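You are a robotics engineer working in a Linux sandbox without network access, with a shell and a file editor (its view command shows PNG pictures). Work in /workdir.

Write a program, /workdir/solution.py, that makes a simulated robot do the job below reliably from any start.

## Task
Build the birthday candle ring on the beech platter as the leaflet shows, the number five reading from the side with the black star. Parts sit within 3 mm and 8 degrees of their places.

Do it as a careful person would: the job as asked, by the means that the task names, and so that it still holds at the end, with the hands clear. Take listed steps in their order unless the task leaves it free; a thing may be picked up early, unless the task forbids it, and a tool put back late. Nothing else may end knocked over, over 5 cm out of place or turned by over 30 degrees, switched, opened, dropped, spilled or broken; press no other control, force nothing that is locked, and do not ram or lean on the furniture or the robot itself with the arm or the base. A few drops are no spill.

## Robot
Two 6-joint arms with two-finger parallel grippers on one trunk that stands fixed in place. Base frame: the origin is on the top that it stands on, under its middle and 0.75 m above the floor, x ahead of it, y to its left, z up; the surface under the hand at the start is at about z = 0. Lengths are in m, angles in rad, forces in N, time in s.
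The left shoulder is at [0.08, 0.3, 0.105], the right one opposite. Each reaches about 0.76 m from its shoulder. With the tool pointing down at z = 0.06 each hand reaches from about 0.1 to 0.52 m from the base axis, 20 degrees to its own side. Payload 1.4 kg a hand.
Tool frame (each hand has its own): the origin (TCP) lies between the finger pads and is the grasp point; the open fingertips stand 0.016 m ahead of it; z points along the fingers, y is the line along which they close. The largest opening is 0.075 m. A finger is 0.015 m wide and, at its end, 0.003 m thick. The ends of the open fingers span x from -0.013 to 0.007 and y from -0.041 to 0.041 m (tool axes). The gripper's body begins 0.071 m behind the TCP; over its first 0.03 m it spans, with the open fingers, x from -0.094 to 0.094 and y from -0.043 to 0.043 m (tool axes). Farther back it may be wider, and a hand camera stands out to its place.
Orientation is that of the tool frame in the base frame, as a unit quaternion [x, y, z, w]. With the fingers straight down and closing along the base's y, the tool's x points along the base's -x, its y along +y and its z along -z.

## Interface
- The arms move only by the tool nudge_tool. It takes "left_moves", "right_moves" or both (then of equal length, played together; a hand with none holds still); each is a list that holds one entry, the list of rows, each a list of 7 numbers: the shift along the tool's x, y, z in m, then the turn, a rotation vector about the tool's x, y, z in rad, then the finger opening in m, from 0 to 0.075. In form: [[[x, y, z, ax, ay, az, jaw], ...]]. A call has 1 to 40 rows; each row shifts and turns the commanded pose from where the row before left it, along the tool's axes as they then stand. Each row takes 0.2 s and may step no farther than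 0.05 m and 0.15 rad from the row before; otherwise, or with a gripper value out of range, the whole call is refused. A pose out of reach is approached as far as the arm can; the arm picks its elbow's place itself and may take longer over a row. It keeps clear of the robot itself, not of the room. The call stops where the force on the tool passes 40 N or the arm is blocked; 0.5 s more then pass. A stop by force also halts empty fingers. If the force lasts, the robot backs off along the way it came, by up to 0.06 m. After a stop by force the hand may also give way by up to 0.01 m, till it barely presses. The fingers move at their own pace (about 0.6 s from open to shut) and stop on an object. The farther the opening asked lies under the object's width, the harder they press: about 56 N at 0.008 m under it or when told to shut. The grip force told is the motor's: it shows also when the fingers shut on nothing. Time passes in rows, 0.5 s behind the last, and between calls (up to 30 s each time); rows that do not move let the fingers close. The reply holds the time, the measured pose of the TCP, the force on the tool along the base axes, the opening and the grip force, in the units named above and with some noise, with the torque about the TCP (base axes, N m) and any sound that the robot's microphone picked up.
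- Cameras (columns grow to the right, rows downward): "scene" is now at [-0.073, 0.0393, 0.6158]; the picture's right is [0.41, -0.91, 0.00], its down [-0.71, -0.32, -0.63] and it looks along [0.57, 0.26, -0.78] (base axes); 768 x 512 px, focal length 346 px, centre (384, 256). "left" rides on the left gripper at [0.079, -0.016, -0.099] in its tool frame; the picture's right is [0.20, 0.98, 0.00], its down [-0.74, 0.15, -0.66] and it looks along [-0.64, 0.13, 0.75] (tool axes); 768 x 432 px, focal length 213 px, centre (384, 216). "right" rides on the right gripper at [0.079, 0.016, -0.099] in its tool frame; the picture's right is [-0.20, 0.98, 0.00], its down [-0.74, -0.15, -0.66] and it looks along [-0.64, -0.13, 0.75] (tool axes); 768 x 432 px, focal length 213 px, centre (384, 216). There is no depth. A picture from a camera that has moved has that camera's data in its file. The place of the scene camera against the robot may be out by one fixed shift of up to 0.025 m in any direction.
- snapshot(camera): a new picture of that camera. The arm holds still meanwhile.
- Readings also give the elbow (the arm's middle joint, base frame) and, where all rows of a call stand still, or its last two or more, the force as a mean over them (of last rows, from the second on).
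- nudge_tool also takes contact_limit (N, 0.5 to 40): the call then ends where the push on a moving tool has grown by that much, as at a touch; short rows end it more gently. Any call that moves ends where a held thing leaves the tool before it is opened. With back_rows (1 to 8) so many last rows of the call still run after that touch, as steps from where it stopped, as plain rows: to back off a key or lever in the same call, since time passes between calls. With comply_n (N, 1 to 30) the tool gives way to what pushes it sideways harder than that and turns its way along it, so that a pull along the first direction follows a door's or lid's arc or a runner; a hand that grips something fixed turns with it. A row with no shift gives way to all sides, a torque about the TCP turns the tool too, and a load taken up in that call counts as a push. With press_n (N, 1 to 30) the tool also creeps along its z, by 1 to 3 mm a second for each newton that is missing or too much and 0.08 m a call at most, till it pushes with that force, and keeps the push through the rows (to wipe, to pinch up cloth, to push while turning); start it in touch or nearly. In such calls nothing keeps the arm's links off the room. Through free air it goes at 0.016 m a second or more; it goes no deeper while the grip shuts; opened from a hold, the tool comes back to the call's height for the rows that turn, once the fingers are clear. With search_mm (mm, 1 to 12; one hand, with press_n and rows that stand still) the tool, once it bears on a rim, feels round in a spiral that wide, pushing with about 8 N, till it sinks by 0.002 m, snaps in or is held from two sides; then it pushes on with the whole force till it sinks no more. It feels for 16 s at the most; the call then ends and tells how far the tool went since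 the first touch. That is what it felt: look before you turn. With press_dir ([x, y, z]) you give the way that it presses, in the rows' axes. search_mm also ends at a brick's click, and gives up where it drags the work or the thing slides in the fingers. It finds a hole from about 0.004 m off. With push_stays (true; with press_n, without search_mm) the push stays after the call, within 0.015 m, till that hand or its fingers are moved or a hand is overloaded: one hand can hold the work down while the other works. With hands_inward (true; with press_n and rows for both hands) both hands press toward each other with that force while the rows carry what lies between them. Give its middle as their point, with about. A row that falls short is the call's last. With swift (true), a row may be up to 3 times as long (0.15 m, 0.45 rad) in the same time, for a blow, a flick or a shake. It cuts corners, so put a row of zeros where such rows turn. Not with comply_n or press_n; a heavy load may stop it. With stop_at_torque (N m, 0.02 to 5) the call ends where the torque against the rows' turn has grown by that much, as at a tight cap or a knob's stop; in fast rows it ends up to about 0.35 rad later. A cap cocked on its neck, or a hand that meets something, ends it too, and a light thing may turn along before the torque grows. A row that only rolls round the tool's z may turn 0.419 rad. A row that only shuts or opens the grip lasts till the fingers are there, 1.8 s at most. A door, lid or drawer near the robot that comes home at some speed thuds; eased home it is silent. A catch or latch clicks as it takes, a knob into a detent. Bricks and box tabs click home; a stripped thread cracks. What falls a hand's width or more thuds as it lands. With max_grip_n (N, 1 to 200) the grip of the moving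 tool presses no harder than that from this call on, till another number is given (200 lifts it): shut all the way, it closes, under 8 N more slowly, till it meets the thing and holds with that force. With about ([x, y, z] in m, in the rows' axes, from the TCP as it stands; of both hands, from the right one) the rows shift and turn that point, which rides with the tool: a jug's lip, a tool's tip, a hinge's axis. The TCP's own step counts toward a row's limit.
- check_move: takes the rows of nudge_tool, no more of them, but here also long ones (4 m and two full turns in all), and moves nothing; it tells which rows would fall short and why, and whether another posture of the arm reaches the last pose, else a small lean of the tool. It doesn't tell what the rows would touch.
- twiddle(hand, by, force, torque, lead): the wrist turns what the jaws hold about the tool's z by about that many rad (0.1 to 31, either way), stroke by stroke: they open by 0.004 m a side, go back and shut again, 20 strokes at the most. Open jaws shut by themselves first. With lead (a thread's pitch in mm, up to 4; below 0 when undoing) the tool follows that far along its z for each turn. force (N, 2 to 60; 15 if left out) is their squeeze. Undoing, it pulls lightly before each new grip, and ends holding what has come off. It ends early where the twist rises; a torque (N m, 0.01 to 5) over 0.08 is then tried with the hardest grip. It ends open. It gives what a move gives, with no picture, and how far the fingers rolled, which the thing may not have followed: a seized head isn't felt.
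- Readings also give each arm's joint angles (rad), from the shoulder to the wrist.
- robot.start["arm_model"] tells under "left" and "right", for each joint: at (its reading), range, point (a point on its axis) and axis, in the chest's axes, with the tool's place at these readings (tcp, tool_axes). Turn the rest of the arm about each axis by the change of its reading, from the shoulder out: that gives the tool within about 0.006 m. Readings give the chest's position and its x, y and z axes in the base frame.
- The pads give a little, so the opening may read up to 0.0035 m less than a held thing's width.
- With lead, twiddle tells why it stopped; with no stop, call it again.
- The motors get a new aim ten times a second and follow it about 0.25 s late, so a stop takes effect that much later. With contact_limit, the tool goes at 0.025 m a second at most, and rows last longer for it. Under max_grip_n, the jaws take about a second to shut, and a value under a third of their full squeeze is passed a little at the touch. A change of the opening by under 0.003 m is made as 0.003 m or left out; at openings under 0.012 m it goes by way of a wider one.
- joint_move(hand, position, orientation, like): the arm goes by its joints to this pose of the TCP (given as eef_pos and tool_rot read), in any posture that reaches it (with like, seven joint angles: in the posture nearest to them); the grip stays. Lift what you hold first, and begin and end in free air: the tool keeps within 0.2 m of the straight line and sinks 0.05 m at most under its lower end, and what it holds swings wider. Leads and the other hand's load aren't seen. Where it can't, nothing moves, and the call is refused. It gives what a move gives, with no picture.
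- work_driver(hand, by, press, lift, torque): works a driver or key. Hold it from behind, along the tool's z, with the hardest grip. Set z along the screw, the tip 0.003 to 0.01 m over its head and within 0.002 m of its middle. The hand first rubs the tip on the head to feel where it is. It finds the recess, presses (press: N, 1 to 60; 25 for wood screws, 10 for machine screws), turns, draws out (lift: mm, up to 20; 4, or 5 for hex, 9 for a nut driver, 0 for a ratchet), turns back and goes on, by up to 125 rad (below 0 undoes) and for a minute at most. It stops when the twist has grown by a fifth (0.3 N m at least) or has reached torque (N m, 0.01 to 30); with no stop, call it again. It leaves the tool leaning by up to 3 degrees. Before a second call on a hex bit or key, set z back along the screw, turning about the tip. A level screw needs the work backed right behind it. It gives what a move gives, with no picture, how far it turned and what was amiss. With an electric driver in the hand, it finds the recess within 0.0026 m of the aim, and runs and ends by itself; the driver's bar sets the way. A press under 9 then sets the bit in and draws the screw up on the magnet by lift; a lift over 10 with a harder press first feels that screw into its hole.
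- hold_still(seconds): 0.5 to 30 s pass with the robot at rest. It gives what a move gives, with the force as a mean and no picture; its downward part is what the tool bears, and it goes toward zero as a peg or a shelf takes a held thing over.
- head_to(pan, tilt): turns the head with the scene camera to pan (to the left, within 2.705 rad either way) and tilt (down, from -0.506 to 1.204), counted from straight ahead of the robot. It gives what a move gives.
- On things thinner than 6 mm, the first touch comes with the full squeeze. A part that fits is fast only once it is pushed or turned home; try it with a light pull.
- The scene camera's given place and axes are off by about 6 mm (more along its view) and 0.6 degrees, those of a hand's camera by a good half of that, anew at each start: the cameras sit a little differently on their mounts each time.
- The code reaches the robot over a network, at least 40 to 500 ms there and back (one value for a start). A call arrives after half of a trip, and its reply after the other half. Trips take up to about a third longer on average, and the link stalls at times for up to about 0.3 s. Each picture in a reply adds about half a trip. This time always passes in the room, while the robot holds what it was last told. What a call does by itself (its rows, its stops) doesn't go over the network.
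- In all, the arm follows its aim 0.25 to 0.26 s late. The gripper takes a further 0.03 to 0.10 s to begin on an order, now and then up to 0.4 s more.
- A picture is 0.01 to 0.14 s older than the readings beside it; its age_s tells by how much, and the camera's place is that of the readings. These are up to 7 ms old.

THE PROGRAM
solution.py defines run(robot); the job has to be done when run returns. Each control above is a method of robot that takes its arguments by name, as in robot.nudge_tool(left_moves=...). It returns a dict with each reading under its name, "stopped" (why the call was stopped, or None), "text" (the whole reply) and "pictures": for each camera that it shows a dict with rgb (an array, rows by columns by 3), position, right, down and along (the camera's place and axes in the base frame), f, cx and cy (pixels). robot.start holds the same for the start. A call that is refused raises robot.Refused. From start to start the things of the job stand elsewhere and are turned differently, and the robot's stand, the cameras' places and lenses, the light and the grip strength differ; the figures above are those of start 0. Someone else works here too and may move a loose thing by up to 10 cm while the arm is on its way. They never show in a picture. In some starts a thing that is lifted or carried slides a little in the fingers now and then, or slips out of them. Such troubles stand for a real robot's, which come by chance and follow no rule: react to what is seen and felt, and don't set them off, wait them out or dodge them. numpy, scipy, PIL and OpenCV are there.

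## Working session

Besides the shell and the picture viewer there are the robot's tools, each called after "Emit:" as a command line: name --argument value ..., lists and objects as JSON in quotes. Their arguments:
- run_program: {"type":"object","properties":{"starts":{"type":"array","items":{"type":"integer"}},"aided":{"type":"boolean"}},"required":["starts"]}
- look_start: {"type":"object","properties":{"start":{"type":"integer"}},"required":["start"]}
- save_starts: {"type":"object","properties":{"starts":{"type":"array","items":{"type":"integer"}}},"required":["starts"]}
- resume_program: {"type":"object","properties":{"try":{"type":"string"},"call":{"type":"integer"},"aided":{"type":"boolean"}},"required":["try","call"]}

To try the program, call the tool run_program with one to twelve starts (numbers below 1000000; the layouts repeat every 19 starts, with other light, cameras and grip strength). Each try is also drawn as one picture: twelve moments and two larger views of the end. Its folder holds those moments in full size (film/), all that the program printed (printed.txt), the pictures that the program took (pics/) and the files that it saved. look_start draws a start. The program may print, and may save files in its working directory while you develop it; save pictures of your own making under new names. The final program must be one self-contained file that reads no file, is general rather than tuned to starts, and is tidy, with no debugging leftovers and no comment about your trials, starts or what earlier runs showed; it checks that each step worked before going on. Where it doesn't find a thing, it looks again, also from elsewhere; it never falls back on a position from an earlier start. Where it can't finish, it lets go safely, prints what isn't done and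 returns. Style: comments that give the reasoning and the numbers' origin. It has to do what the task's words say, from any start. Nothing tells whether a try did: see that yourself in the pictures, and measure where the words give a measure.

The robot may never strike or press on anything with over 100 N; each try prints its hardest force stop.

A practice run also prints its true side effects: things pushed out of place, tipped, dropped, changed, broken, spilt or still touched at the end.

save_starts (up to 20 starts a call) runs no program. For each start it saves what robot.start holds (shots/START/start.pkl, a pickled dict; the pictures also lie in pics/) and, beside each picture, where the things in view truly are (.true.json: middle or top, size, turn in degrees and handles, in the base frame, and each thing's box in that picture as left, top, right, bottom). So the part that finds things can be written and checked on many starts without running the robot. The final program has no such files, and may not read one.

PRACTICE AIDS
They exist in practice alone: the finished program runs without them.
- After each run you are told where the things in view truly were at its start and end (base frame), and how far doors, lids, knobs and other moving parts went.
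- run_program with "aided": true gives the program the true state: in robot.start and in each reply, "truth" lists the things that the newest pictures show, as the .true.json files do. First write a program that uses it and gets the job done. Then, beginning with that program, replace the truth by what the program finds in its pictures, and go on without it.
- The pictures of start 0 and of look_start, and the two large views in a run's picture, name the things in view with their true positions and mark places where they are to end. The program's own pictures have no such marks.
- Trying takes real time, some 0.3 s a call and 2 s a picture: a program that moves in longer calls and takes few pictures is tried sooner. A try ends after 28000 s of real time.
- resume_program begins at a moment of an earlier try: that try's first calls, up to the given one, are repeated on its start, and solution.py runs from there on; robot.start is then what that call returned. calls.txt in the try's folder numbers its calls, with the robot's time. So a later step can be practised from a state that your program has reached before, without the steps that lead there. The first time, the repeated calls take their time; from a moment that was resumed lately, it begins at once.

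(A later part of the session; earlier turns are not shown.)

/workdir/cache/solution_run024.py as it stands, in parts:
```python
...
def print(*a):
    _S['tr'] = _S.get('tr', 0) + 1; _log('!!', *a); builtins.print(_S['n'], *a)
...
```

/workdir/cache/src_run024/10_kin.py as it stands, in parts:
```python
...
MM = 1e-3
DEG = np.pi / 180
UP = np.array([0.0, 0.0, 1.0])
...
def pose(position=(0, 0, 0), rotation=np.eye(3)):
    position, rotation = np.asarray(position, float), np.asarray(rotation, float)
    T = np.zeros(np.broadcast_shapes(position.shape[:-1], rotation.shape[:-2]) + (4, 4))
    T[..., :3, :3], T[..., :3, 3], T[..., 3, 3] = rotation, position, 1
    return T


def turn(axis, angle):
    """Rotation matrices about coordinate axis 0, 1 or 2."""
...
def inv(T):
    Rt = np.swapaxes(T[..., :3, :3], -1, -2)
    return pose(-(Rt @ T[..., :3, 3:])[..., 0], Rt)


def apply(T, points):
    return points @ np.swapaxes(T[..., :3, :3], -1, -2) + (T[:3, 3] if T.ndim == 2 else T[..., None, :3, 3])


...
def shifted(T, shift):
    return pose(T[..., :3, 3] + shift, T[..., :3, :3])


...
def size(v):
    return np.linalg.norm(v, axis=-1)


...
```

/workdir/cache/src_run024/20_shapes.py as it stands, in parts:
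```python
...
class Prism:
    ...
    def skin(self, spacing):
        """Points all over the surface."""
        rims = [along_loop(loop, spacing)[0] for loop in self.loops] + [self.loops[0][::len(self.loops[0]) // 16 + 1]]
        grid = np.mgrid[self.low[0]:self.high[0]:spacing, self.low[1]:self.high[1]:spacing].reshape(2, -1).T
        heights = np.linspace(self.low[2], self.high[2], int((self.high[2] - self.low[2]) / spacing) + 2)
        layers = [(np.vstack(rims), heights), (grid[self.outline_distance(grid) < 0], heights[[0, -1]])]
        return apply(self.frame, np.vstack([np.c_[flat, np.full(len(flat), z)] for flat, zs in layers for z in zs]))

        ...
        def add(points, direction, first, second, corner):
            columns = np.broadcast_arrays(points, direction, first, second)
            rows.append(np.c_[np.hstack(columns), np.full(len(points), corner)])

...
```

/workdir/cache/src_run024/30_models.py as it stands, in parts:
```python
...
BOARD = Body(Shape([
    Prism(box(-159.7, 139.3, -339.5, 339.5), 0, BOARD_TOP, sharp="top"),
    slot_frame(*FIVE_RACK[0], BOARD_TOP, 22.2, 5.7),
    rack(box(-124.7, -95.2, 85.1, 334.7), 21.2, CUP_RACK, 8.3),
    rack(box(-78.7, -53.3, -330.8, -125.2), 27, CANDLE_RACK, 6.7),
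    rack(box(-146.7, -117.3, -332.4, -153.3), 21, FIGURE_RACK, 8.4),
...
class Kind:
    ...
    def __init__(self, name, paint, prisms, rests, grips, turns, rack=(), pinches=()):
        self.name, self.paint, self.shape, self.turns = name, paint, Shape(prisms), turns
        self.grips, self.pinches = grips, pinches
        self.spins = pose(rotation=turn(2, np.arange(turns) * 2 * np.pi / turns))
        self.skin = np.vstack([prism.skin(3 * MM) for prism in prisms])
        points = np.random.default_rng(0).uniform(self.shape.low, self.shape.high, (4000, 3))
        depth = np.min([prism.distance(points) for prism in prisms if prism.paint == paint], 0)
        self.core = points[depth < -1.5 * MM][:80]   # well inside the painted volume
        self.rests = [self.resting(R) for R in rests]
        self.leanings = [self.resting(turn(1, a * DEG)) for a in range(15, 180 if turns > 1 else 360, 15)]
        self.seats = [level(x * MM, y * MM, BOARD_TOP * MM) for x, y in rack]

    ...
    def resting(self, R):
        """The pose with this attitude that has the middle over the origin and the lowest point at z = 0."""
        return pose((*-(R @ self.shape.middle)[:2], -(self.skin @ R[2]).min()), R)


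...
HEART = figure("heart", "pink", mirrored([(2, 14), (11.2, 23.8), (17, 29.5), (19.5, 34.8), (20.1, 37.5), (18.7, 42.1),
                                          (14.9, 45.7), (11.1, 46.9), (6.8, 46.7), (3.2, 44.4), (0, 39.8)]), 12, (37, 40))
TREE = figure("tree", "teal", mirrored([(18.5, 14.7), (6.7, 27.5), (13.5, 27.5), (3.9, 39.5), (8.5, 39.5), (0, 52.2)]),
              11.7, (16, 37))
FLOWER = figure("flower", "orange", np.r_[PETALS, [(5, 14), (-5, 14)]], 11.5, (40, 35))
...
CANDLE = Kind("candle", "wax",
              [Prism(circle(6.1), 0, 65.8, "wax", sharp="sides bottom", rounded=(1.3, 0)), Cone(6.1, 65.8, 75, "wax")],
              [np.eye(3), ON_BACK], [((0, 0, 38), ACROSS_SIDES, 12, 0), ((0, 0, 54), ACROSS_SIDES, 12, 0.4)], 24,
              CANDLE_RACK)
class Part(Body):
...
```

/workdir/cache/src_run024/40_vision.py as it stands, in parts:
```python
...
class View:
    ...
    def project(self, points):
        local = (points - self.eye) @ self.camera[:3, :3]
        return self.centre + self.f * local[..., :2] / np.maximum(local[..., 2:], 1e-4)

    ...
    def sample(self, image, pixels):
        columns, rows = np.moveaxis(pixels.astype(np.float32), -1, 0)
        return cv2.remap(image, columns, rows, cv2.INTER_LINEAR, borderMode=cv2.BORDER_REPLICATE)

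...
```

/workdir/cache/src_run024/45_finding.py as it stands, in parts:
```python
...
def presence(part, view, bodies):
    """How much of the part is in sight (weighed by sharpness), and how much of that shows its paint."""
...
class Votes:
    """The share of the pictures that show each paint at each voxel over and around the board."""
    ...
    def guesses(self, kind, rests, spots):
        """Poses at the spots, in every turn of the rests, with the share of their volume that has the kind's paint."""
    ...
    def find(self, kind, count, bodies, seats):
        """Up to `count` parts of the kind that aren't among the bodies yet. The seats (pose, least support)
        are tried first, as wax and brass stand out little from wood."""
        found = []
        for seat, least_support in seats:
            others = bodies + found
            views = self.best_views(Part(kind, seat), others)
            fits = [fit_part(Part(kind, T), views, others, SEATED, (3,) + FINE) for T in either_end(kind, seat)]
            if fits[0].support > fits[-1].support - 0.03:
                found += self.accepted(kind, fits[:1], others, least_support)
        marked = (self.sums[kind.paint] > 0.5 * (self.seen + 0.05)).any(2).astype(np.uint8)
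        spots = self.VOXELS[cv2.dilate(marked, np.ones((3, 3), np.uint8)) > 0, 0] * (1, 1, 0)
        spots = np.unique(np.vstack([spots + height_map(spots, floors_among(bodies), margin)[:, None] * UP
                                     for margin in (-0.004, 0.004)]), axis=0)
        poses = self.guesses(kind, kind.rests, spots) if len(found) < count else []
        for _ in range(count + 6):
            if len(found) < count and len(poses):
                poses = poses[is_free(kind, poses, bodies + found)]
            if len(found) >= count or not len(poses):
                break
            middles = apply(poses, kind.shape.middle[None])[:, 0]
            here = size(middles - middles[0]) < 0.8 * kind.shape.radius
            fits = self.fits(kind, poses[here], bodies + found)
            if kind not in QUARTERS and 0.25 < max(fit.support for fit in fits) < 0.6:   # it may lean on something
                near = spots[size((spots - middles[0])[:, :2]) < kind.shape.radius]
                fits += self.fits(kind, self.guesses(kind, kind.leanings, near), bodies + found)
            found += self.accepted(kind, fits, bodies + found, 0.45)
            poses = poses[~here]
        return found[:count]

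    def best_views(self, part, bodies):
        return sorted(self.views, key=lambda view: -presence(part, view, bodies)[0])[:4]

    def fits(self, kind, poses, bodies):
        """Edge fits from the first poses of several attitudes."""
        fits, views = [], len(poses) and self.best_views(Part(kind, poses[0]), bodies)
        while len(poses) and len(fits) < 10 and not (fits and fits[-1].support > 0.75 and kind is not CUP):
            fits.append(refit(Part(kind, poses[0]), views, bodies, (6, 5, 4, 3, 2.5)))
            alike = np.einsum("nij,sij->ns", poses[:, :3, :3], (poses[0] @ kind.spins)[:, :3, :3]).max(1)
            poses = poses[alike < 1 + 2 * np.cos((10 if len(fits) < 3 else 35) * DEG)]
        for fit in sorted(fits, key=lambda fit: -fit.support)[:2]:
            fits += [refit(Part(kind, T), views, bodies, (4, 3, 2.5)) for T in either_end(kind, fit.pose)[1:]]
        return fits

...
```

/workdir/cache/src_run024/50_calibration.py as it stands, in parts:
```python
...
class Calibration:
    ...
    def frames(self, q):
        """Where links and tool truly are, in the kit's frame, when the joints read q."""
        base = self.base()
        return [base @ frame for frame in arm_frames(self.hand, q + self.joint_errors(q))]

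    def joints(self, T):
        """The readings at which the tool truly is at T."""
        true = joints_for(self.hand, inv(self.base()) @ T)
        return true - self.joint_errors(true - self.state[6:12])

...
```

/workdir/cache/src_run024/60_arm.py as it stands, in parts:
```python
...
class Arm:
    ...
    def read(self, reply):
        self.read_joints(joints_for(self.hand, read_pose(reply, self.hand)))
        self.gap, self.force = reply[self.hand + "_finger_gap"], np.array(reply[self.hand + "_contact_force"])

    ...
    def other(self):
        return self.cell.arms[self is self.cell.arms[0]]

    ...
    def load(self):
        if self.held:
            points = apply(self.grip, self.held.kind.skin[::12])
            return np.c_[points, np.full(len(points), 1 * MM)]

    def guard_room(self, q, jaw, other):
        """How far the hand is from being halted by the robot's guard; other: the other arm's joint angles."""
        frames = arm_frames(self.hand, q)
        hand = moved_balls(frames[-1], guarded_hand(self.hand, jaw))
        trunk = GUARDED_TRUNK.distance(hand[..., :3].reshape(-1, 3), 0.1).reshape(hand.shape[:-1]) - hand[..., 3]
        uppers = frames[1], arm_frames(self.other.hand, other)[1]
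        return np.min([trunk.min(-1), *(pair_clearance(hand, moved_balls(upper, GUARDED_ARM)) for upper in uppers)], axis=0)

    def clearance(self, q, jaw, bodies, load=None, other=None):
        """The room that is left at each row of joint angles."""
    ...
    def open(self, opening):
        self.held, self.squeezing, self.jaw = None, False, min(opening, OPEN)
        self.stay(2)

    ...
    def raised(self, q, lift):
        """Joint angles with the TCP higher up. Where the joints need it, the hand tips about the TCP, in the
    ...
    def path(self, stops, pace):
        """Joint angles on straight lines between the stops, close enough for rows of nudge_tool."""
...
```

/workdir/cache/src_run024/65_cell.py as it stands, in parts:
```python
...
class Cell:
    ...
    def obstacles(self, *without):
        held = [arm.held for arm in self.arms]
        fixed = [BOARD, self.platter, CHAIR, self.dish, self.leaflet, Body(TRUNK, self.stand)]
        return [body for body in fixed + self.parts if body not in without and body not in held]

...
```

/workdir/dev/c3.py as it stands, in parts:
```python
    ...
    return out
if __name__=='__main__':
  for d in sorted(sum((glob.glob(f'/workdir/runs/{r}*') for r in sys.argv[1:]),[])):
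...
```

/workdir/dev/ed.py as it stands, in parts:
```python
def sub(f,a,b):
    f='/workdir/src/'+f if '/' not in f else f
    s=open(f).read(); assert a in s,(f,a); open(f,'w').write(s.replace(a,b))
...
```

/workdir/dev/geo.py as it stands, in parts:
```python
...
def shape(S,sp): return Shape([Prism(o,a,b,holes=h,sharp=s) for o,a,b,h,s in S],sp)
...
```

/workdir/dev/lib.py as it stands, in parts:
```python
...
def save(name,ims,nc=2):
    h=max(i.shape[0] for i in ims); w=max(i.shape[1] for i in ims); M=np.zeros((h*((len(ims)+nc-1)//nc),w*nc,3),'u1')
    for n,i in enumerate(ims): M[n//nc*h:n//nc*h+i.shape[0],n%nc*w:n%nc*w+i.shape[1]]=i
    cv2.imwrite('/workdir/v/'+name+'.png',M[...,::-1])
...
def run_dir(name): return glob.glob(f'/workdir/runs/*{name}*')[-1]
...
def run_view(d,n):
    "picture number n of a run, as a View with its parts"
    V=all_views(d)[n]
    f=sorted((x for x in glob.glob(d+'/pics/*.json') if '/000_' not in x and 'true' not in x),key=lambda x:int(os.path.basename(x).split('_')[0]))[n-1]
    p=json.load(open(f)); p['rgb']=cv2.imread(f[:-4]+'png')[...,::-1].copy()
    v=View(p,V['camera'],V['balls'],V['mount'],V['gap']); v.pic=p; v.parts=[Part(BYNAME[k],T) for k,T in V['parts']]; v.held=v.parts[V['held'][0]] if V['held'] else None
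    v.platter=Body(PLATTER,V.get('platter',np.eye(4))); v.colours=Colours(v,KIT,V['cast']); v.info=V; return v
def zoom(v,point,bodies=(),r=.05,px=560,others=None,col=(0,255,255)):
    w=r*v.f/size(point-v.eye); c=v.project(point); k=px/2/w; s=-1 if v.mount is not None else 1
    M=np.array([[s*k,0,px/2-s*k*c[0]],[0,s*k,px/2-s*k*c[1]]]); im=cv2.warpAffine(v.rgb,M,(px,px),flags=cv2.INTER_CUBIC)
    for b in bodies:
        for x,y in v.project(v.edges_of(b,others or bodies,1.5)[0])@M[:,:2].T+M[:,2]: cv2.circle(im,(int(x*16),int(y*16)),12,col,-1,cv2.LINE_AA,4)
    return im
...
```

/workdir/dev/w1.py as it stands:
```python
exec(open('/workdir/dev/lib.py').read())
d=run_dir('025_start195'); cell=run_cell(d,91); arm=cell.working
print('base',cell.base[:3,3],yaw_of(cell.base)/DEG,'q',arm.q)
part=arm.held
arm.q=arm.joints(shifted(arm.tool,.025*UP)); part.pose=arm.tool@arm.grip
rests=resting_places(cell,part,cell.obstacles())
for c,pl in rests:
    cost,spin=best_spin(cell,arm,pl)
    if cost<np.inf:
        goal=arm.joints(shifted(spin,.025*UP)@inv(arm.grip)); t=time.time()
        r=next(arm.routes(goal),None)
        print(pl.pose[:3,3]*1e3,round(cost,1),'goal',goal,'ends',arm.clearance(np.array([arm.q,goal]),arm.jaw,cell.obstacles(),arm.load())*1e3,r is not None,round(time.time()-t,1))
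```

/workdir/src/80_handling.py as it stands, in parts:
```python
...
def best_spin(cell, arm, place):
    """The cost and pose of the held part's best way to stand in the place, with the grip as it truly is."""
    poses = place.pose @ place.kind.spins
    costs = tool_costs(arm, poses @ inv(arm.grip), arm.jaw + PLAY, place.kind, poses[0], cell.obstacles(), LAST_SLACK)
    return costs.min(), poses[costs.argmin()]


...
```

```bash
cd /workdir; cat >> dev/w1.py <<'E'
c,pl=[r for r in rests if best_spin(cell,arm,r[1])[0]<np.inf][0]; goal=arm.joints(shifted(best_spin(cell,arm,pl)[1],.025*UP)@inv(arm.grip))
bodies=cell.obstacles()
for a,b in ((.05,.05),(.08,.08),(.12,.12)):
    stops=[arm.q,arm.raised(arm.q,a),arm.raised(goal,b),goal]; path=arm.path(stops,.012); cl=arm.clearance(path,arm.jaw,bodies,arm.load())
    print(a,b,np.round(cl*1e3).astype(int)); k=cl.argmin(); print(path[k],arm.calibration.frames(path[k])[-1][:3,3]*1e3)
    print([ (getattr(x,'kind',None) and x.kind.name,round(arm.clearance(path[k:k+1],arm.jaw,[x],arm.load())[0]*1e3)) for x in bodies[:6]], arm.guard_room(path[k:k+1],arm.jaw,arm.other.q))
E
python3 dev/w1.py | tail -n +9
```

```text
0.05 0.05 [ 6  6  6 10 15 13 12  9  6  5  4  6  6  6  5  5  7  6  8  8  5  3  1 -1 -1 -2 -1  0  1  3  4  5  6  6  5  3  1 -1  0 -1  0  0  0  0  0  2  3  5  6  8  7  5  3  2  0 -2
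 -3 -3 -3 -3 -3 -2  0  2  4  6  9 11 13 16 18 20 19 18 16 12  8  6  6  7  8  7  5  4  3  3  3  3  3  4  4  4  5  6  7  8 10 13 16 19 20 20 20 20 20 20 20 20 20 20 20 20
 20 20 20 20 20 20 20 20 20 20 20 20 20 20 20 20 20 20 20 20 20 20 20 20 20 20 20 20 20 20 20]
[ 0.05 -0.08  2.03  1.22 -0.05 -0.7 ] [ -44.66 -127.97   90.71]
[(None, 20), (None, 20), (None, 20), (None, 20), (None, 20), (None, 20)] [0.06]
0.08 0.08 [ 6  5  7 11 16 20 20 20 20 20 20 20 20 20 20 20 20 20 20 20 20 20 20 20 20 20 20 20 20 20 20 20 20 20 20 20 20 20 20 20 20 20 20 20 20 20 20 20 20 20 20 20 20 20 20 20
 19 18 18 18 17 17 17 18 18 19 20 20 20 20 20 20 20 20 20 20 20 20 20 20 20 20 20 20 20 20 20 20 20 20 20 20 20 20 20 20 20 20 20 20 20 20 20 20 20 20 20 20 20 20 20 20
 20 20 20 20 20 20 20 20 20 20 20 20 20 20 20 20 20 20 20 20 20 20 20 20 20 20 20 20 20 20 20 20 20 20 20]
[-1.18 -0.35  2.34  1.1   0.27 -2.03] [ -93.81 -317.83   81.79]
[(None, 20), (None, 20), (None, 20), (None, 20), (None, 20), (None, 20)] [0.05]
0.12 0.12 [ 5  5  6 10 14 20 20 20 20 20 20 20 20 20 20 20 20 20 20 20 20 20 20 20 20 20 20 20 20 20 20 20 20 20 20 20 20 20 20 20 20 20 20 20 20 20 20 20 20 20 20 20 20 20 20 20
 20 20 20 20 20 20 20 20 20 20 20 20 20 20 20 20 20 20 20 20 20 20 20 20 20 20 20 20 20 20 20 20 20 20 20 20 20 20 20 20 20 20 20 20 20 20 20 20 20 20 20 20 20 20 20 20
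 20 20 20 20 20 20 20 20 20 20 20 20 20 20 20 20 20 20 20 20 20 20 20 20 20 20 20 20 20 20 20 20 20 20 20 20 20 20 20 20 20 20 20]
[-1.18 -0.34  2.34  1.09  0.27 -2.03] [ -93.22 -319.26   80.73]
[(None, 20), (None, 20), (None, 20), (None, 20), (None, 20), (None, 20)] [0.05]
```

```bash
cd /workdir; for s in 193 195 196; do echo == $s; grep -E "DROP|SEARCH|found|still missing|^!!|look c.*head" runs/025_start$s/log.txt | awk 'f||/DROP/{f=1;print}' | sed -e 's/leaflet.*dish[^]]*]//' -e 's/sup0.*head.*/head/' | cut -c1-120 | tr '\n' '|' | sed 's/|SEARCH/\nSEARCH/g' | sed 's/  look c[0-9]* //g' | cut -c1-330 | head -32; done
```

```text
== 193
DROP flower [-127.5 -301.7   47.2]|!! flower at 157.5 degrees: dropped
SEARCH ['flower']|p94 head|  found flower [-126.8 -302.    46.1] tilt 0 yaw 1 sup 0.70 paint 0.83 None|  still missing []  cpu 5|DROP tree [-132.7 -233.7   47.7]|!! tree at -112.5 degrees: dropped
SEARCH ['tree']|p105 head|p109 head|p113 head|p117 head|p121 head|  still missing ['tree']  cpu 47
SEARCH ['tree']|p125 head|p129 head|p133 head|p137 head|p141 head|  still missing ['tree']  cpu 35
SEARCH ['tree']|p145 head|p149 head|p153 head|p157 head|p161 head|  still missing ['tree']  cpu 41
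SEARCH ['tree']|p165 head|p169 head|p173 head|p177 head|p181 head|  still missing ['tree']  cpu 36
SEARCH ['tree']|p185 head|p189 head|p193 head|p197 head|p201 head|  still missing ['tree']  cpu 38
SEARCH ['tree']|p205 head|p209 head|p213 head|p217 head|p221 head|  still missing ['tree']  cpu 49
SEARCH ['tree']|p225 head|p229 head|p233 head|p237 head|p241 head|  still missing ['tree']  cpu 44
SEARCH ['tree']|p245 head|p249 head|p253 head|p257 head|p261 head|  still missing ['tree']  cpu 36
SEARCH ['tree']|p265 head|p269 head|p273 head|p277 head|p281 head|  still missing ['tree']  cpu 39
SEARCH ['tree']|p285 head|p289 head|p293 head|p297 head|p301 head|  still missing ['tree']  cpu 32
SEARCH ['tree']|p305 head|p309 head|p313 head|  found tree [-132.4 -250.1   41.9] tilt 35 yaw -180 sup 0.73 paint 0.75 None|  still missing []  cpu 22|DROP heart [  66.1 -145.4   57.9]|!! heart at 112.5 degrees: dropped
SEARCH ['heart']|p324 head|  found heart [  66.9 -145.3   34.5] tilt 0 yaw 85 sup 0.77 paint 0.70 None|  still missing []  cpu 3|DROP candle [ -72.2 -173.    61.8]|!! candle in the cup at 22.5 degrees: dropped
SEARCH ['candle']|p336 head|  found candle [ -65.6 -184.4   48.5] tilt 1 yaw -1 sup 0.52 paint 0.46 None|  still missing []  cpu 5
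SEARCH ['candle']|p346 head|  found candle [ -71.1 -174.1   64.7] tilt 0 yaw -1 sup 0.66 paint 0.73 None|  still missing []  cpu 4|DROP candle [ -58.8 -318.3   42.8]|!! candle in the cup at -22.5 degrees: dropped
SEARCH ['candle']|p352 head|  found candle [ -96.6 -311.6   31. ] tilt 98 yaw 179 sup 0.69 paint 0.55 None|  still missing []  cpu 5|DROP candle [ -68.9 -232.    43.1]|!! candle in the cup at 67.5 degrees: dropped
SEARCH ['candle']|p369 head|  found candle [ -69.  -195.7   33. ] tilt 90 yaw 94 sup 0.77 paint 0.48 None|  still missing []  cpu 4|
== 195
DROP flower [-136.7 -313.    63.9]|!! flower at 157.5 degrees: dropped
SEARCH ['flower']|p81 head|p85 head|p89 head|  found flower [-105.1 -316.    27.5] tilt 115 yaw 169 sup 0.70 paint 0.56 None|  still missing []  cpu 26|!! flower at 157.5 degrees: there is no free way for the left arm|!! flower at 157.5 degrees: there is no free way for the left arm|DROP tree [ 176.9 -256.8   34.7]|!! tree at -1
SEARCH ['tree']|p116 head|  found tree [ 191.  -305.1    9.5] tilt 97 yaw 116 sup 0.55 paint 0.66 None|  still missing []  cpu 5|!! tree at -112.5 degrees: the hands can't get at the tree
SEARCH ['tree']|p120 head|  found tree [ 191.9 -305.2    9.5] tilt 100 yaw 164 sup 0.70 paint 0.71 None|  still missing []  cpu 5|!! tree at -112.5 degrees: the hands can't get at the tree
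SEARCH ['tree']|p124 head|  found tree [ 191.5 -304.8    9.6] tilt 97 yaw 116 sup 0.49 paint 0.59 None|  still missing []  cpu 5|!! tree at -112.5 degrees: the hands can't get at the tree
SEARCH ['tree']|p128 head|  found tree [ 191.4 -305.1    9.5] tilt 97 yaw 115 sup 0.52 paint 0.58 None|  still missing []  cpu 4|!! tree at -112.5 degrees: the hands can't get at the tree
SEARCH ['tree']|p132 head|  found tree [ 191.2 -305.     9.4] tilt 97 yaw 116 sup 0.58 paint 0.57 None|  still missing []  cpu 4|!! tree at -112.5 degrees: the hands can't get at the tree
SEARCH ['tree']|p136 head|  found tree [ 191.3 -305.4    9.4] tilt 97 yaw 116 sup 0.55 paint 0.55 None|  still missing []  cpu 5|!! tree at -112.5 degrees: the hands can't get at the tree
SEARCH ['tree']|p140 head|  found tree [ 191.1 -304.9    9.4] tilt 97 yaw 117 sup 0.49 paint 0.57 None|  still missing []  cpu 4|!! tree at -112.5 degrees: the hands can't get at the tree
SEARCH ['tree']|p144 head|  found tree [ 191.2 -305.1    9.5] tilt 97 yaw 115 sup 0.52 paint 0.56 None|  still missing []  cpu 4|!! not done: tree at -112.5 degrees, heart at 112.5 degrees, candle in the cup at 22.5 degrees, candle in the cup at -22|
== 196
DROP flower [-120.9 -320.2   63.7]|!! flower at 157.5 degrees: dropped
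SEARCH ['flower']|p85 head|  found flower [-120.6 -321.7   46. ] tilt 0 yaw 1 sup 0.65 paint 0.80 None|  still missing []  cpu 5|DROP tree [  71.4 -167.6   52. ]|!! tree at -112.5 degrees: dropped
SEARCH ['tree']|p96 head|  found tree [  72.7 -167.8   37.2] tilt 0 yaw 25 sup 0.74 paint 0.54 None|  still missing []  cpu 5|DROP heart [-134.6 -171.8   42.6]|!! heart at 112.5 degrees: dropped
SEARCH ['heart']|p107 head|  found heart [-102.  -158.2   20.6] tilt 97 yaw -105 sup 0.63 paint 0.91 None|  still missing []  cpu 6|!! heart at 112.5 degrees: the hands can't get at the heart
SEARCH ['heart']|p111 head|  found heart [-101.9 -158.2   20.7] tilt 97 yaw -105 sup 0.68 paint 0.98 None|  still missing []  cpu 6|!! heart at 112.5 degrees: the hands can't get at the heart
SEARCH ['heart']|p115 head|  found heart [-102.  -158.1   20.7] tilt 97 yaw -105 sup 0.66 paint 0.98 None|  still missing []  cpu 6|!! heart at 112.5 degrees: the hands can't get at the heart
SEARCH ['heart']|p119 head|  found heart [-101.9 -158.1   20.7] tilt 97 yaw -105 sup 0.72 paint 0.97 None|  still missing []  cpu 6|!! heart at 112.5 degrees: the hands can't get at the heart
SEARCH ['heart']|p123 head|  found heart [-102.1 -158.3   21.4] tilt 100 yaw -101 sup 0.71 paint 0.97 None|  still missing []  cpu 5|!! heart at 112.5 degrees: the hands can't get at the heart
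SEARCH ['heart']|p127 head|  found heart [-102.  -158.1   20.7] tilt 97 yaw -105 sup 0.67 paint 0.98 None|  still missing []  cpu 5|!! heart at 112.5 degrees: the hands can't get at the heart
SEARCH ['heart']|p131 head|  found heart [-101.9 -158.3   20.7] tilt 97 yaw -105 sup 0.68 paint 0.97 None|  still missing []  cpu 5|!! heart at 112.5 degrees: the hands can't get at the heart
SEARCH ['heart']|p135 head|  found heart [-101.9 -158.1   20.6] tilt 97 yaw -105 sup 0.69 paint 0.97 None|  still missing []  cpu 7|!! not done: heart at 112.5 degrees, candle in the cup at 22.5 degrees, candle in the cup at -22.5 degrees, candle in th|
```

```bash
cd /workdir; cat src/40_vision.py; cat dev/t8.py; cat dev/all8.sh
```

```text
# ======================================================================================
# Pictures. Poses are measured by sliding a model's edges onto the picture's edges. That
# is good to a fraction of a pixel, and a pixel is 0.6 mm at the fingertips.
# ======================================================================================

def camera_of(picture):
    u, _, v = np.linalg.svd(np.array([picture["right"], picture["down"], picture["along"]]).T)
    return pose(picture["position"], u @ v)


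class View:
    """A picture, its camera's pose and what the robot hides in it: the arms' balls and, for a
    hand's camera, that hand (mount: the camera in the tool's frame, gap: between its fingers)."""

    def __init__(self, picture, camera, balls=np.zeros((0, 4)), mount=None, gap=OPEN):
        self.rgb, self.f, self.centre = picture["rgb"], picture["f"], np.array([picture["cx"], picture["cy"]]) - 0.5
        self.camera, self.balls, self.mount, self.gap, self.ignored = camera, balls, mount, gap, None
        smooth = cv2.GaussianBlur(self.rgb.astype(np.float32), (0, 0), 0.6)
        grey = smooth.mean(2, keepdims=True)
        self.image = grey + np.float32(1.8) * (smooth - grey)   # colour counts for more than shading
        # The lens's blur, from how much steeper the strongest edges are than after a blur of 2 pixels;
        # 1 is the usual lens, for which they are 2.8 times as steep.
        steep, soft = (np.hypot(*np.gradient(g)) for g in (grey[..., 0], cv2.GaussianBlur(grey, (0, 0), 1.9)))
        ratio = np.median((cv2.dilate(steep, np.ones((3, 3))) / (soft + 1e-3))[soft >= np.percentile(soft, 98)])
        self.blur = float(np.sqrt((2.8 ** 2 - 1) / (np.clip(ratio, 1.8, 3.2) ** 2 - 1)))

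    @property
    def eye(self):
        return self.camera[:3, 3]

    def project(self, points):
        local = (points - self.eye) @ self.camera[:3, :3]
        return self.centre + self.f * local[..., :2] / np.maximum(local[..., 2:], 1e-4)

    def rays(self, pixels):
        flat = (pixels - self.centre) / self.f
        return np.concatenate([flat, np.ones_like(flat[..., :1])], -1) @ self.camera[:3, :3].T

    def inside(self, pixels):
        return ((pixels > 3) & (pixels < np.array(self.rgb.shape[1::-1]) - 4)).all(-1)

    def shows(self, points, bodies=()):
        """Which points are in the picture, and hidden neither by the robot nor by one of the bodies."""
        shown = self.inside(self.project(points))
        ways, centres = points[shown] - self.eye, self.balls[:, :3] - self.eye
        along = np.clip(unit(ways) @ centres.T, 0, size(ways)[:, None])
        nearest = (centres ** 2).sum(1) - 2 * along * (unit(ways) @ centres.T) + along ** 2
        shown[shown] = (nearest > self.balls[:, 3] ** 2).all(1)
        if self.mount is not None:
            eye, local = self.mount[:3, 3], apply(self.mount @ inv(self.camera), points[shown])
            hidden = PALM_HULL.blocks(eye, local, 0)
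            for side in (1, -1):
                flip, out = np.array([1, side, 1]), np.array([0, self.gap / 2, 0])
                for hull in FINGER_HULLS:
                    hidden |= hull.blocks(eye * flip - out, local * flip - out, 1.2 * MM)
            shown[shown] = ~hidden
        for body in bodies:
            if shown.any():
                shown[shown] = ~body.blocks(self.eye, points[shown])
        return shown

    def edges_of(self, body, others, spacing=2):
        """Points, `spacing` pixels apart, and directions of the body's edges that can be seen."""
        shape = body.shape
        towards = apply(inv(body.pose), self.eye) - shape.points
        first, second = (towards * shape.first).sum(1) > 0, (towards * shape.second).sum(1) > 0
        k = np.flatnonzero((first != second) | (first & second & shape.corner))
        points = apply(body.pose, shape.points[k])
        cells = (np.clip(self.project(points), -9, 999) // spacing).astype(int)
        _, single = np.unique(cells @ (1, 1024), return_index=True)
        single = single[self.shows(points[single], [body, *(b for b in others if b is not body)])]
        return points[single], shape.directions[k[single]] @ body.pose[:3, :3].T

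    def sample(self, image, pixels):
        columns, rows = np.moveaxis(pixels.astype(np.float32), -1, 0)
        return cv2.remap(image, columns, rows, cv2.INTER_LINEAR, borderMode=cv2.BORDER_REPLICATE)

    def ignoring(self, points, directions):
        """A copy in which nothing is matched within a pixel of these edges."""
        view, ends = copy(self), points[:, None] + np.array([[-1], [1]]) * MM * directions[:, None]
        view.ignored = np.zeros(self.rgb.shape[:2], np.uint8)
        cv2.polylines(view.ignored, np.round(self.project(ends) * 16).astype(np.int32), False, 255, 1, cv2.LINE_AA, 4)
        return view

    def match(self, points, directions, reach):
        """For each model edge: how many pixels aside the picture's likeliest edge lies (within about
        `reach`), how clear it is (0 to 1), and the pixels that the model's edge moves for each metre."""
        pixels = self.project(points)
        along = unit(self.project(points + 1e-4 * directions) - pixels)
        across = along[:, ::-1] * (1, -1)
        steps = np.arange(-np.ceil(2 * reach) - 1, np.ceil(2 * reach) + 1.1, 0.5)
        lines = pixels[:, None] + steps[:, None] * across[:, None]
        profile = sum(self.sample(self.image, lines + k * along[:, None]) for k in (-1, 0, 1)) / 3
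        slope = size(profile[:, 2:] - profile[:, :-2])
        peaks = (slope[:, 1:-1] >= slope[:, :-2]) & (slope[:, 1:-1] > slope[:, 2:])
        if self.ignored is not None:
            peaks &= self.sample(self.ignored, lines[:, 2:-2]) < 80
        merit = peaks * np.sqrt(slope[:, 1:-1]) * np.exp(-0.5 * (steps[2:-2] / reach) ** 2)
        row, k = np.arange(len(points)), merit.argmax(1) + 1
        before, top, after = slope[row, k - 1], slope[row, k], slope[row, k + 1]
        offsets = steps[k + 1] + np.clip(0.25 * (before - after) / np.minimum(before - 2 * top + after, -1e-6), -0.3, 0.3)
        # Grain and noise give slopes of up to 4 % of the brightness a pixel, clear edges 19 % and more.
        clear = np.clip((self.blur * top / (profile[row, k + 1].mean(1) + 25) - 0.04) / 0.15, 0, 1) * peaks.any(1)
        local = (points - self.eye) @ self.camera[:3, :3]
        rates = np.c_[across, -(across * local[:, :2]).sum(1) / local[:, 2]] * self.f / local[:, 2:]
        return offsets, clear, rates @ self.camera[:3, :3].T


class Fit:
    """Moves a rigid set of edges from `start` until they lie on the pictures' edges.
    sights: (view, points, directions), as the edges stand at `start`.
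    guess, trust: the pose expected and its inverse covariance (for steps as in `nudged`).
    reaches: the search widths in pixels, one for each round.
    Gives pose, support (the share of the edges that found a clear match), count and information."""

    def __init__(self, sights, start, guess, trust, reaches):
        sights = [sight for sight in sights if len(sight[1])]
        self.pose, self.support, self.information = start, 0.0, np.zeros((6, 6))
        self.count = sum(len(points) for _, points, _ in sights)
        for reach in reaches if sights else ():
            moved, rows = self.pose @ inv(start), []
            for view, points, directions in sights:
                points = apply(moved, points)
                offsets, clear, rates = view.match(points, directions @ moved[:3, :3].T, reach)
                rows.append(np.c_[rates, np.cross(points - self.pose[:3, 3], rates), offsets, clear])
            rows = np.vstack(rows)
            J, offsets, clear = rows[:, :6], rows[:, 6], rows[:, 7]
            pull, weights = trust @ step_to(self.pose, guess), clear
            for _ in range(5):   # matches that disagree with the rest lose their weight
                self.information = (J.T * weights) @ J * (2 / reach) ** 2
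                step = np.linalg.solve(self.information + trust, J.T @ (weights * offsets) * (2 / reach) ** 2 + pull)
                misses = offsets - J @ step
                weights = clear / (1 + (misses / (0.4 * reach)) ** 2) ** 2
            self.pose = nudged(self.pose, step)
            self.support = float(np.mean(clear * np.exp(-0.5 * (misses / 0.6) ** 2)))


def trust_of(shift, turning):
    """Inverse covariance from standard deviations: mm along and degrees about the three axes."""
    return np.diag(np.r_[np.broadcast_to(shift, 3) * MM, np.broadcast_to(turning, 3) * DEG] ** -2.0)


COARSE, FINE = (10, 8, 6, 4, 3), (2.5, 2, 1.5, 1.5)


def landmarks(platter):
    """Two sets of pairs of points: inside and outside the board's rim; beside and on the star and the slot."""
    loop = BOARD.shape.prisms[0].loops[0]
    rim, side = along_loop(loop, 0.025)
    inward = unit(np.roll(loop, -1, 0) - loop)[side, ::-1] * (-1, 1)
    across = [(np.c_[rim + d * inward, np.full(len(rim), BOARD_TOP * MM)], np.c_[rim - d * inward, np.zeros(len(rim))])
              for d in (2 * MM, 7 * MM, 18 * MM)]
    dark = np.repeat([(*STAR.mean(0), PLATTER_TOP), (0, 0, SLOT_TOP)], 6, axis=0)
    beside = dark + np.array([(*on_ring(a, 20), 0) for a in range(0, 720, 60)])
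    return np.concatenate(across, 1), apply(platter.pose, np.array([beside, dark]) * MM)


def likely_cameras(view, platter, covariance, rng):
    """Poses, best first, under which the board's rim parts yellowish wood from grey and star and slot fall
    on black. That works from 40 pixels off, where the edges alone would lock onto the wrong neighbours."""
    rgb = np.log(cv2.GaussianBlur(view.rgb.astype(np.float32), (0, 0), 1.5) + 20)
    cues = [rgb[..., 1] - rgb[..., 2], rgb.mean(2) / 2]
    steps, root = np.zeros((1, 6)), np.linalg.cholesky(covariance)
    for spread in (1.5, 0.7, 0.5, 0.3, 0.2, 0.1):   # each round scatters about the best of the round before
        steps = steps[rng.integers(0, min(len(steps), 40), 800)] + spread * rng.normal(size=(800, 6))
        moves = steps @ root.T
        cameras = pose(view.eye + moves[:, :3], Rotation.from_rotvec(moves[:, 3:]).as_matrix() @ view.camera[:3, :3])
        merit = -0.25 * (steps ** 2).sum(1)
        for cue, pairs in zip(cues, landmarks(platter)):
            local = np.array([apply(inv(cameras), points) for points in pairs])
            pixels = view.centre + view.f * local[..., :2] / np.maximum(local[..., 2:], 1e-4)
            contrast = np.clip(view.sample(cue, pixels[0]) - view.sample(cue, pixels[1]), -0.3, 0.3)
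            merit += (contrast * view.inside(pixels).all(0)).sum(1)
        order = np.argsort(-merit)
        steps = steps[order]
    return cameras[order]


def locate_camera(view, marks, bodies, covariance, good_enough):
    """Corrects the view's camera by the edges of the marks (board, platter, parts), which the bodies may hide;
    covariance is that of its present pose. Starts afresh from other likely poses until the support is good
    enough. Returns the best Fit."""
    guess, trust, rng = view.camera, np.linalg.inv(covariance), np.random.default_rng(0)

    def fitted(camera, spacing, *searches):
        view.camera = camera
        edges = [np.vstack(column) for column in zip(*(view.edges_of(mark, bodies, spacing) for mark in marks))]
        # Fit moves the edges, so the camera's prior and result are turned round.
        fit = max((Fit([(view, *edges)], camera, camera @ inv(guess) @ camera, trust, reaches) for reaches in searches),
                  key=lambda fit: fit.support)
        fit.pose, view.camera = camera @ inv(fit.pose) @ camera, guess
        return fit

    best = fitted(guess, 5, *(COARSE[k:] + FINE[1:3] for k in (0, 2, 4)))   # each width has its own false matches
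    for _ in range(3):
        if best.support < good_enough:
            starts = likely_cameras(view, marks[1], covariance, rng)[:40:10]
            best = max(best, *(fitted(start, 5, COARSE[2:] + FINE[1:3]) for start in starts), key=lambda fit: fit.support)
    best = fitted(best.pose, 3, FINE)
    view.camera = best.pose
    return best


def finger_edges(mount, gap, spacing):
    """Points and directions, in the tool's frame, of the fingers' outlines as their camera sees them."""
    points, directions = [], []
    for side in (1, -1):
        lines = [[(FINGER_FRONT, thick, z) for z, _, thick in FINGER[[0, 2, 3]]]]
        if gap / 2 - side * mount[1, 3] > 0.006:   # the camera looks onto this finger's pad
            lines.append([(FINGER_FRONT, 0, 15.9)] + [(back, max(-FLARE * z, 0), z) for z, back, _ in FINGER[[0, 1, 3]]])
        else:
            lines.append([(FINGER_FRONT, max(-FLARE * z, 0), z) for z in (15.9, 0, -52)])
        for line in lines:
            line = (np.array(line) * MM + (0, gap / 2, 0)) * (1, side, 1)
            for a, b in zip(line, line[1:]):
                points.append(a + np.arange(1.5 * MM, size(b - a) - 1 * MM, spacing)[:, None] * unit(b - a))
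                directions.append(np.tile(unit(b - a), (len(points[-1]), 1)))
    return np.vstack(points), np.vstack(directions)
exec(open('/workdir/dev/lib.py').read())
for st in map(int,sys.argv[1:]):
    vs,things,K=load_views(st); t=time.time(); votes=Votes(PAINTS); cast=np.zeros(2)
    for v in vs:
        v.colours=Colours(v,KIT,cast); cast=v.colours.cast
        if v.located: votes.add(v)
    t1=time.time()-t; parts=[]
    for k in KN.values(): parts+=votes.find(k,5 if k in(CUP,CANDLE) else 1,[*KIT,*parts],[(s,.35) for s in k.seats if k.turns>2])
    print('start',st,len(parts),'%.1f %.1f'%(t1,time.time()-t),'cups',' '.join('%.2f'%p.fit.support for p in parts if p.kind is CUP))
    for p in parts:
        c=[t for t in things if KN.get(t['name']) is p.kind]; t=min(c,key=lambda t:size(t['kit']-p.middle)) if c else None
        if p.fit.support<.5 or p.paint<.4 or t and (size(p.middle-t['kit'])>.004 or abs(tilt_of(p.pose)/DEG-t['tilt'])>4 or p.kind.turns<3 and abs(wrap((yaw_of(p.pose)-t['yaw']*DEG+yaw_of(K)-np.pi/2)*p.kind.turns))>.06*p.kind.turns): print('  ',p.kind.name[:6].ljust(6),'%.2f %d %4d paint %.2f'%(p.fit.support,p.fit.askew,p.fit.count,p.paint),(p.middle*1e3).round(),'tilt %.0f'%(tilt_of(p.pose)/DEG),t and ((p.middle-t['kit'])*1e3).round(1),t and t['tilt'],t and p.kind.turns<3 and round(wrap((yaw_of(p.pose)-t['yaw']*DEG+yaw_of(K)-np.pi/2)*p.kind.turns)/DEG/p.kind.turns))
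    pickle.dump([(p.kind.name,p.pose) for p in parts],open(f'cache/parts_{st}.pkl','wb'))
export OMP_NUM_THREADS=1 OPENBLAS_NUM_THREADS=1
python3 dev/$1.py $(seq 19 28) > /tmp/a.txt 2>&1 & python3 dev/$1.py $(seq 29 37) > /tmp/b.txt 2>&1; wait; cat /tmp/a.txt /tmp/b.txt
```

```bash
cd /workdir; cat > dev/f1.py <<'E'
# finder on the pictures of fallen parts
exec(open('/workdir/dev/lib.py').read())
CASES=[('193',TREE,p) for p in (105,125,145,165,205,245)]+[('195',FLOWER,81),('195',FLOWER,85),('195',FLOWER,89)]+[('195',TREE,p) for p in (116,120,124,128,132,136)]+[('196',HEART,p) for p in (107,111,115)]+[('193',CANDLE,352),('193',CANDLE,369),('193',HEART,324),('196',TREE,96)]
def case(run,kind,p):
    d=run_dir('025_start'+run); votes=Votes([kind.paint])
    for n in range(p-3,p+1):
        v=run_view(d,n)
        if v.info['located']: votes.add(v)
    return votes,[BOARD,v.platter,*v.parts]
if __name__=='__main__':
  for run,kind,p in CASES[int(sys.argv[1])::int(sys.argv[2])]:
    votes,bodies=case(run,kind,p); t=time.time(); f=votes.find(kind,1,bodies,[])
    print(run,kind.name,p,'%.0fs'%(time.time()-t),[(x.middle*1e3,'up',x.pose[2,:3],'z',x.pose[:3,2],'sup %.2f askew %d'%(x.fit.support,x.fit.askew)) for x in f],flush=True)
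E
cat > dev/two.sh <<'E'
export OMP_NUM_THREADS=1 OPENBLAS_NUM_THREADS=1
python3 dev/$1.py 0 2 > /tmp/a.txt 2>&1 & python3 dev/$1.py 1 2 > /tmp/b.txt 2>&1; wait; sort /tmp/a.txt /tmp/b.txt | sed -e 's/array//g' -e "s/[',]//g"
E
time sh dev/two.sh f1
```

```text
193 candle 352 1s [(([ -96.55 -311.63   30.97]) up ([ 0.99 -0.   -0.14]) z ([-0.99  0.01 -0.14]) sup 0.69 askew 1)]
193 candle 369 0s [(([ -68.99 -195.68   33.03]) up ([-1.  0.  0.]) z ([-0.06  1.    0.  ]) sup 0.77 askew 0)]
193 heart 324 0s [(([  66.95 -145.25   34.5 ]) up ([-0.  0.  1.]) z ([0. 0. 1.]) sup 0.77 askew 0)]
193 tree 105 4s []
193 tree 125 5s []
193 tree 145 4s []
193 tree 165 1s []
193 tree 205 5s []
193 tree 245 3s []
195 flower 81 6s []
195 flower 85 1s [(([-105.24 -316.21   27.37]) up ([-0.91  0.07 -0.41]) z ([ 0.91 -0.01 -0.41]) sup 0.67 askew 1)]
195 flower 89 10s []
195 tree 116 2s [(([ 191.   -305.12    9.45]) up ([-0.99 -0.   -0.12]) z ([ 0.44 -0.89 -0.12]) sup 0.55 askew 0)]
195 tree 120 1s [(([ 191.88 -305.22    9.51]) up ([-0.97 -0.19 -0.17]) z ([ 0.42 -0.89 -0.17]) sup 0.70 askew 1)]
195 tree 124 2s [(([ 191.53 -304.85    9.56]) up ([-0.99 -0.   -0.12]) z ([ 0.42 -0.9  -0.12]) sup 0.49 askew 0)]
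195 tree 128 1s [(([ 191.44 -305.13    9.46]) up ([-0.99 -0.   -0.12]) z ([ 0.41 -0.9  -0.12]) sup 0.52 askew 0)]
195 tree 132 1s [(([ 191.23 -305.05    9.39]) up ([-0.99 -0.   -0.12]) z ([ 0.43 -0.89 -0.12]) sup 0.58 askew 0)]
195 tree 136 1s [(([ 191.26 -305.36    9.4 ]) up ([-0.99 -0.   -0.12]) z ([ 0.43 -0.89 -0.12]) sup 0.55 askew 0)]
196 heart 107 2s [(([-101.96 -158.15   20.65]) up ([-0.99 -0.   -0.12]) z ([ 0.26  0.96 -0.12]) sup 0.63 askew 0)]
196 heart 111 1s [(([-101.87 -158.19   20.68]) up ([-0.99 -0.   -0.12]) z ([ 0.26  0.96 -0.12]) sup 0.68 askew 0)]
196 heart 115 1s [(([-101.95 -158.12   20.68]) up ([-0.99 -0.   -0.12]) z ([ 0.26  0.96 -0.12]) sup 0.66 askew 0)]
196 tree 96 1s [(([  72.69 -167.83   37.18]) up ([-0. -0.  1.]) z ([-0.  0.  1.]) sup 0.74 askew 0)]
real	0m43.944s
user	1m10.282s
sys	0m1.450s
```

```bash
cd /workdir; cat > dev/f2.py <<'E'
exec(open('/workdir/dev/f1.py').read().split("if __name__")[0])
ims=[]
for run,kind,p,pt in (('195',TREE,120,(.191,-.305,.01)),('193',TREE,105,(-.132,-.25,.04)),('195',FLOWER,81,(-.105,-.316,.027))):
    votes,bodies=case(run,kind,p); f=votes.find(kind,1,bodies,[])
    ims+=[zoom(v,np.array(pt),f,r=.05,px=280,others=bodies+f) for v in votes.views]+[np.zeros((280,280,3),'u1')]*(4-len(votes.views))
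save('z',ims,4)
E
python3 dev/f2.py
```

```text
(no output)
```

View /workdir/v/z.png

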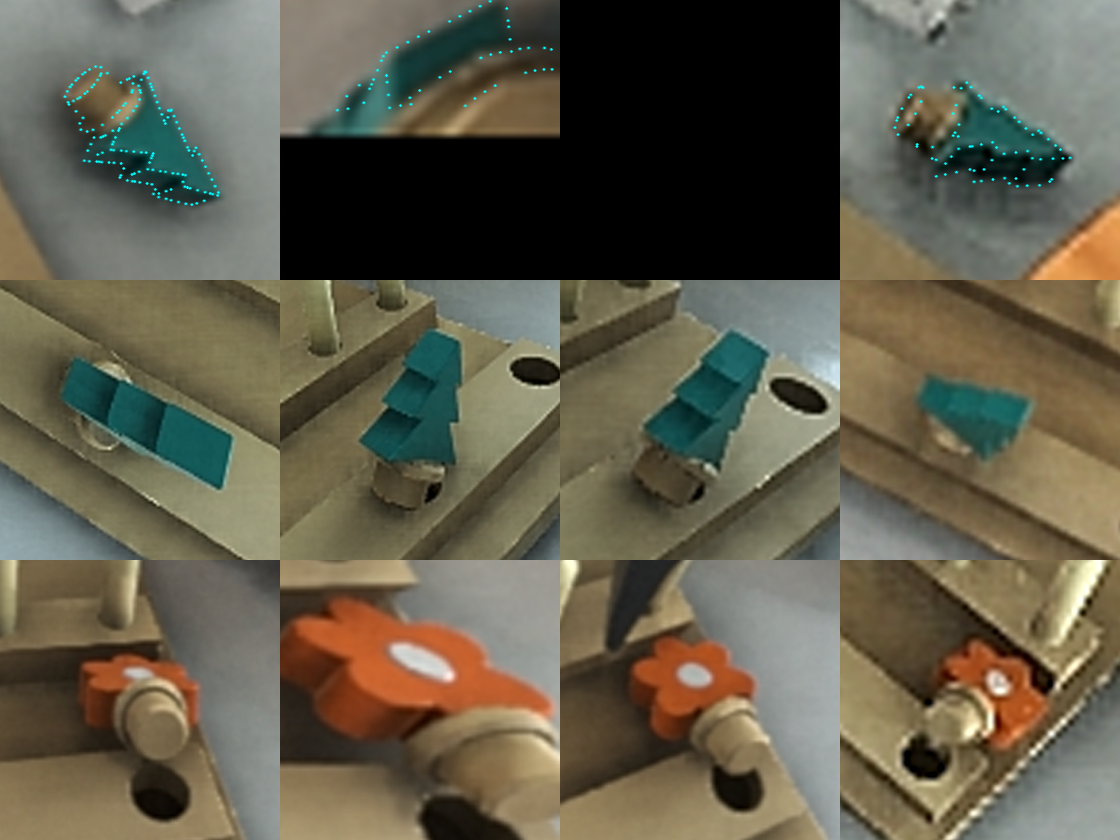

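```bash
cd /workdir; cp -r src cache/src_ctx13; cat > /tmp/e.py <<'E'
exec(open('/workdir/dev/ed.py').read())
f='/workdir/src/30_models.py'
sub(f,'''        self.rests = [self.resting(R) for R in rests]
        self.leanings = [self.resting(turn(1, a * DEG)) for a in range(15, 180 if turns > 1 else 360, 15)]
''','''        self.painted = np.vstack([prism.skin(4 * MM) for prism in prisms if prism.paint == paint])
        self.rests = [self.resting(R) for R in rests]
        self.leanings = [self.resting(turn(1, a * DEG) @ turn(2, b * DEG))
                         for a in range(15, 181, 15) for b in range(0, 360 // turns, 18)]
''')
f='/workdir/src/45_finding.py'
sub(f,'''            if kind not in QUARTERS and 0.25 < max(fit.support for fit in fits) < 0.6:   # it may lean on something
                near = spots[size((spots - middles[0])[:, :2]) < kind.shape.radius]
                fits += self.fits(kind, self.guesses(kind, kind.leanings, near), bodies + found)
''','''            if kind not in QUARTERS and 0.25 < max(fit.support for fit in fits) < 0.6:   # it may lean on something
                near = spots[size((spots - middles[0])[:, :2]) < kind.shape.radius]
                leaning = self.guesses(kind, kind.leanings, near)[:4000]
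                fits += self.fits(kind, self.by_outline(kind, leaning, bodies + found), bodies + found)
''')
sub(f,'''    def fits(self, kind, poses, bodies):
''','''    def by_outline(self, kind, poses, bodies):
        """The poses, first those that cover the most of the paint in the pictures and the least else."""
        merit = np.zeros(len(poses))
        for view in self.best_views(Part(kind, poses[0]), bodies) if len(poses) else ():
            cell = 4 * MM * view.f / size(poses[0, :3, 3] - view.eye)
            cells = np.sort(np.round(np.clip(view.project(apply(poses, kind.painted)), 0, 999) / cell) @ (1, 1024))
            paint = view.sample(view.colours[kind.paint], np.stack([cells % 1024, cells // 1024], -1) * cell)
            merit += ((paint - 0.35) * (np.diff(cells, prepend=-1) > 0)).sum(1) * presence(Part(kind, poses[0]), view, bodies)[0]
        return poses[np.argsort(-merit)]

    def fits(self, kind, poses, bodies):
''')
E
python3 /tmp/e.py; time sh dev/two.sh f1
```

```text
193 candle 352 1s [(([ -96.55 -311.63   30.97]) up ([ 0.99 -0.   -0.14]) z ([-0.99  0.01 -0.14]) sup 0.69 askew 1)]
193 candle 369 0s [(([ -68.99 -195.68   33.03]) up ([-1.  0.  0.]) z ([-0.06  1.    0.  ]) sup 0.77 askew 0)]
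193 heart 324 0s [(([  66.95 -145.25   34.5 ]) up ([-0.  0.  1.]) z ([0. 0. 1.]) sup 0.77 askew 0)]
193 tree 105 4s []
193 tree 125 3s [(([-132.35 -249.73   42.14]) up ([0.01 0.58 0.82]) z ([ 0.   -0.58  0.82]) sup 0.78 askew 1)]
193 tree 145 3s [(([-132.36 -249.62   42.17]) up ([0.   0.59 0.81]) z ([ 0.   -0.59  0.81]) sup 0.76 askew 1)]
193 tree 165 1s []
193 tree 205 4s [(([-132.49 -249.22   42.37]) up ([0.01 0.59 0.81]) z ([ 0.01 -0.59  0.81]) sup 0.76 askew 1)]
193 tree 245 4s [(([-132.31 -249.57   42.26]) up ([0.03 0.57 0.82]) z ([-0.01 -0.57  0.82]) sup 0.73 askew 1)]
195 flower 81 5s [(([-104.87 -316.13   27.2 ]) up ([-0.9   0.05 -0.43]) z ([ 0.9  -0.03 -0.43]) sup 0.69 askew 1)]
195 flower 85 1s [(([-105.24 -316.21   27.37]) up ([-0.91  0.07 -0.41]) z ([ 0.91 -0.01 -0.41]) sup 0.67 askew 1)]
195 flower 89 4s [(([-105.24 -316.06   27.34]) up ([-0.91  0.07 -0.41]) z ([ 0.91 -0.01 -0.41]) sup 0.69 askew 1)]
195 tree 116 2s [(([ 191.04 -305.04    9.44]) up ([-0.99 -0.   -0.12]) z ([ 0.44 -0.89 -0.12]) sup 0.55 askew 0)]
195 tree 120 1s [(([ 191.88 -305.22    9.51]) up ([-0.97 -0.19 -0.17]) z ([ 0.42 -0.89 -0.17]) sup 0.70 askew 1)]
195 tree 124 3s [(([ 191.13 -304.6     9.56]) up ([-0.99 -0.   -0.12]) z ([ 0.42 -0.9  -0.12]) sup 0.50 askew 0)]
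195 tree 128 3s [(([ 191.44 -305.13    9.46]) up ([-0.99 -0.   -0.12]) z ([ 0.41 -0.9  -0.12]) sup 0.52 askew 0)]
195 tree 132 2s [(([ 191.71 -305.15    9.38]) up ([-0.99 -0.   -0.12]) z ([ 0.42 -0.9  -0.12]) sup 0.58 askew 0)]
195 tree 136 2s [(([ 191.26 -305.36    9.4 ]) up ([-0.99 -0.   -0.12]) z ([ 0.43 -0.89 -0.12]) sup 0.55 askew 0)]
196 heart 107 1s [(([-101.96 -158.15   20.65]) up ([-0.99 -0.   -0.12]) z ([ 0.26  0.96 -0.12]) sup 0.63 askew 0)]
196 heart 111 1s [(([-101.87 -158.19   20.68]) up ([-0.99 -0.   -0.12]) z ([ 0.26  0.96 -0.12]) sup 0.68 askew 0)]
196 heart 115 2s [(([-101.95 -158.12   20.68]) up ([-0.99 -0.   -0.12]) z ([ 0.26  0.96 -0.12]) sup 0.66 askew 0)]
196 tree 96 1s [(([  72.69 -167.83   37.18]) up ([-0. -0.  1.]) z ([-0.  0.  1.]) sup 0.74 askew 0)]
real	0m35.395s
user	0m57.761s
sys	0m5.093s
```

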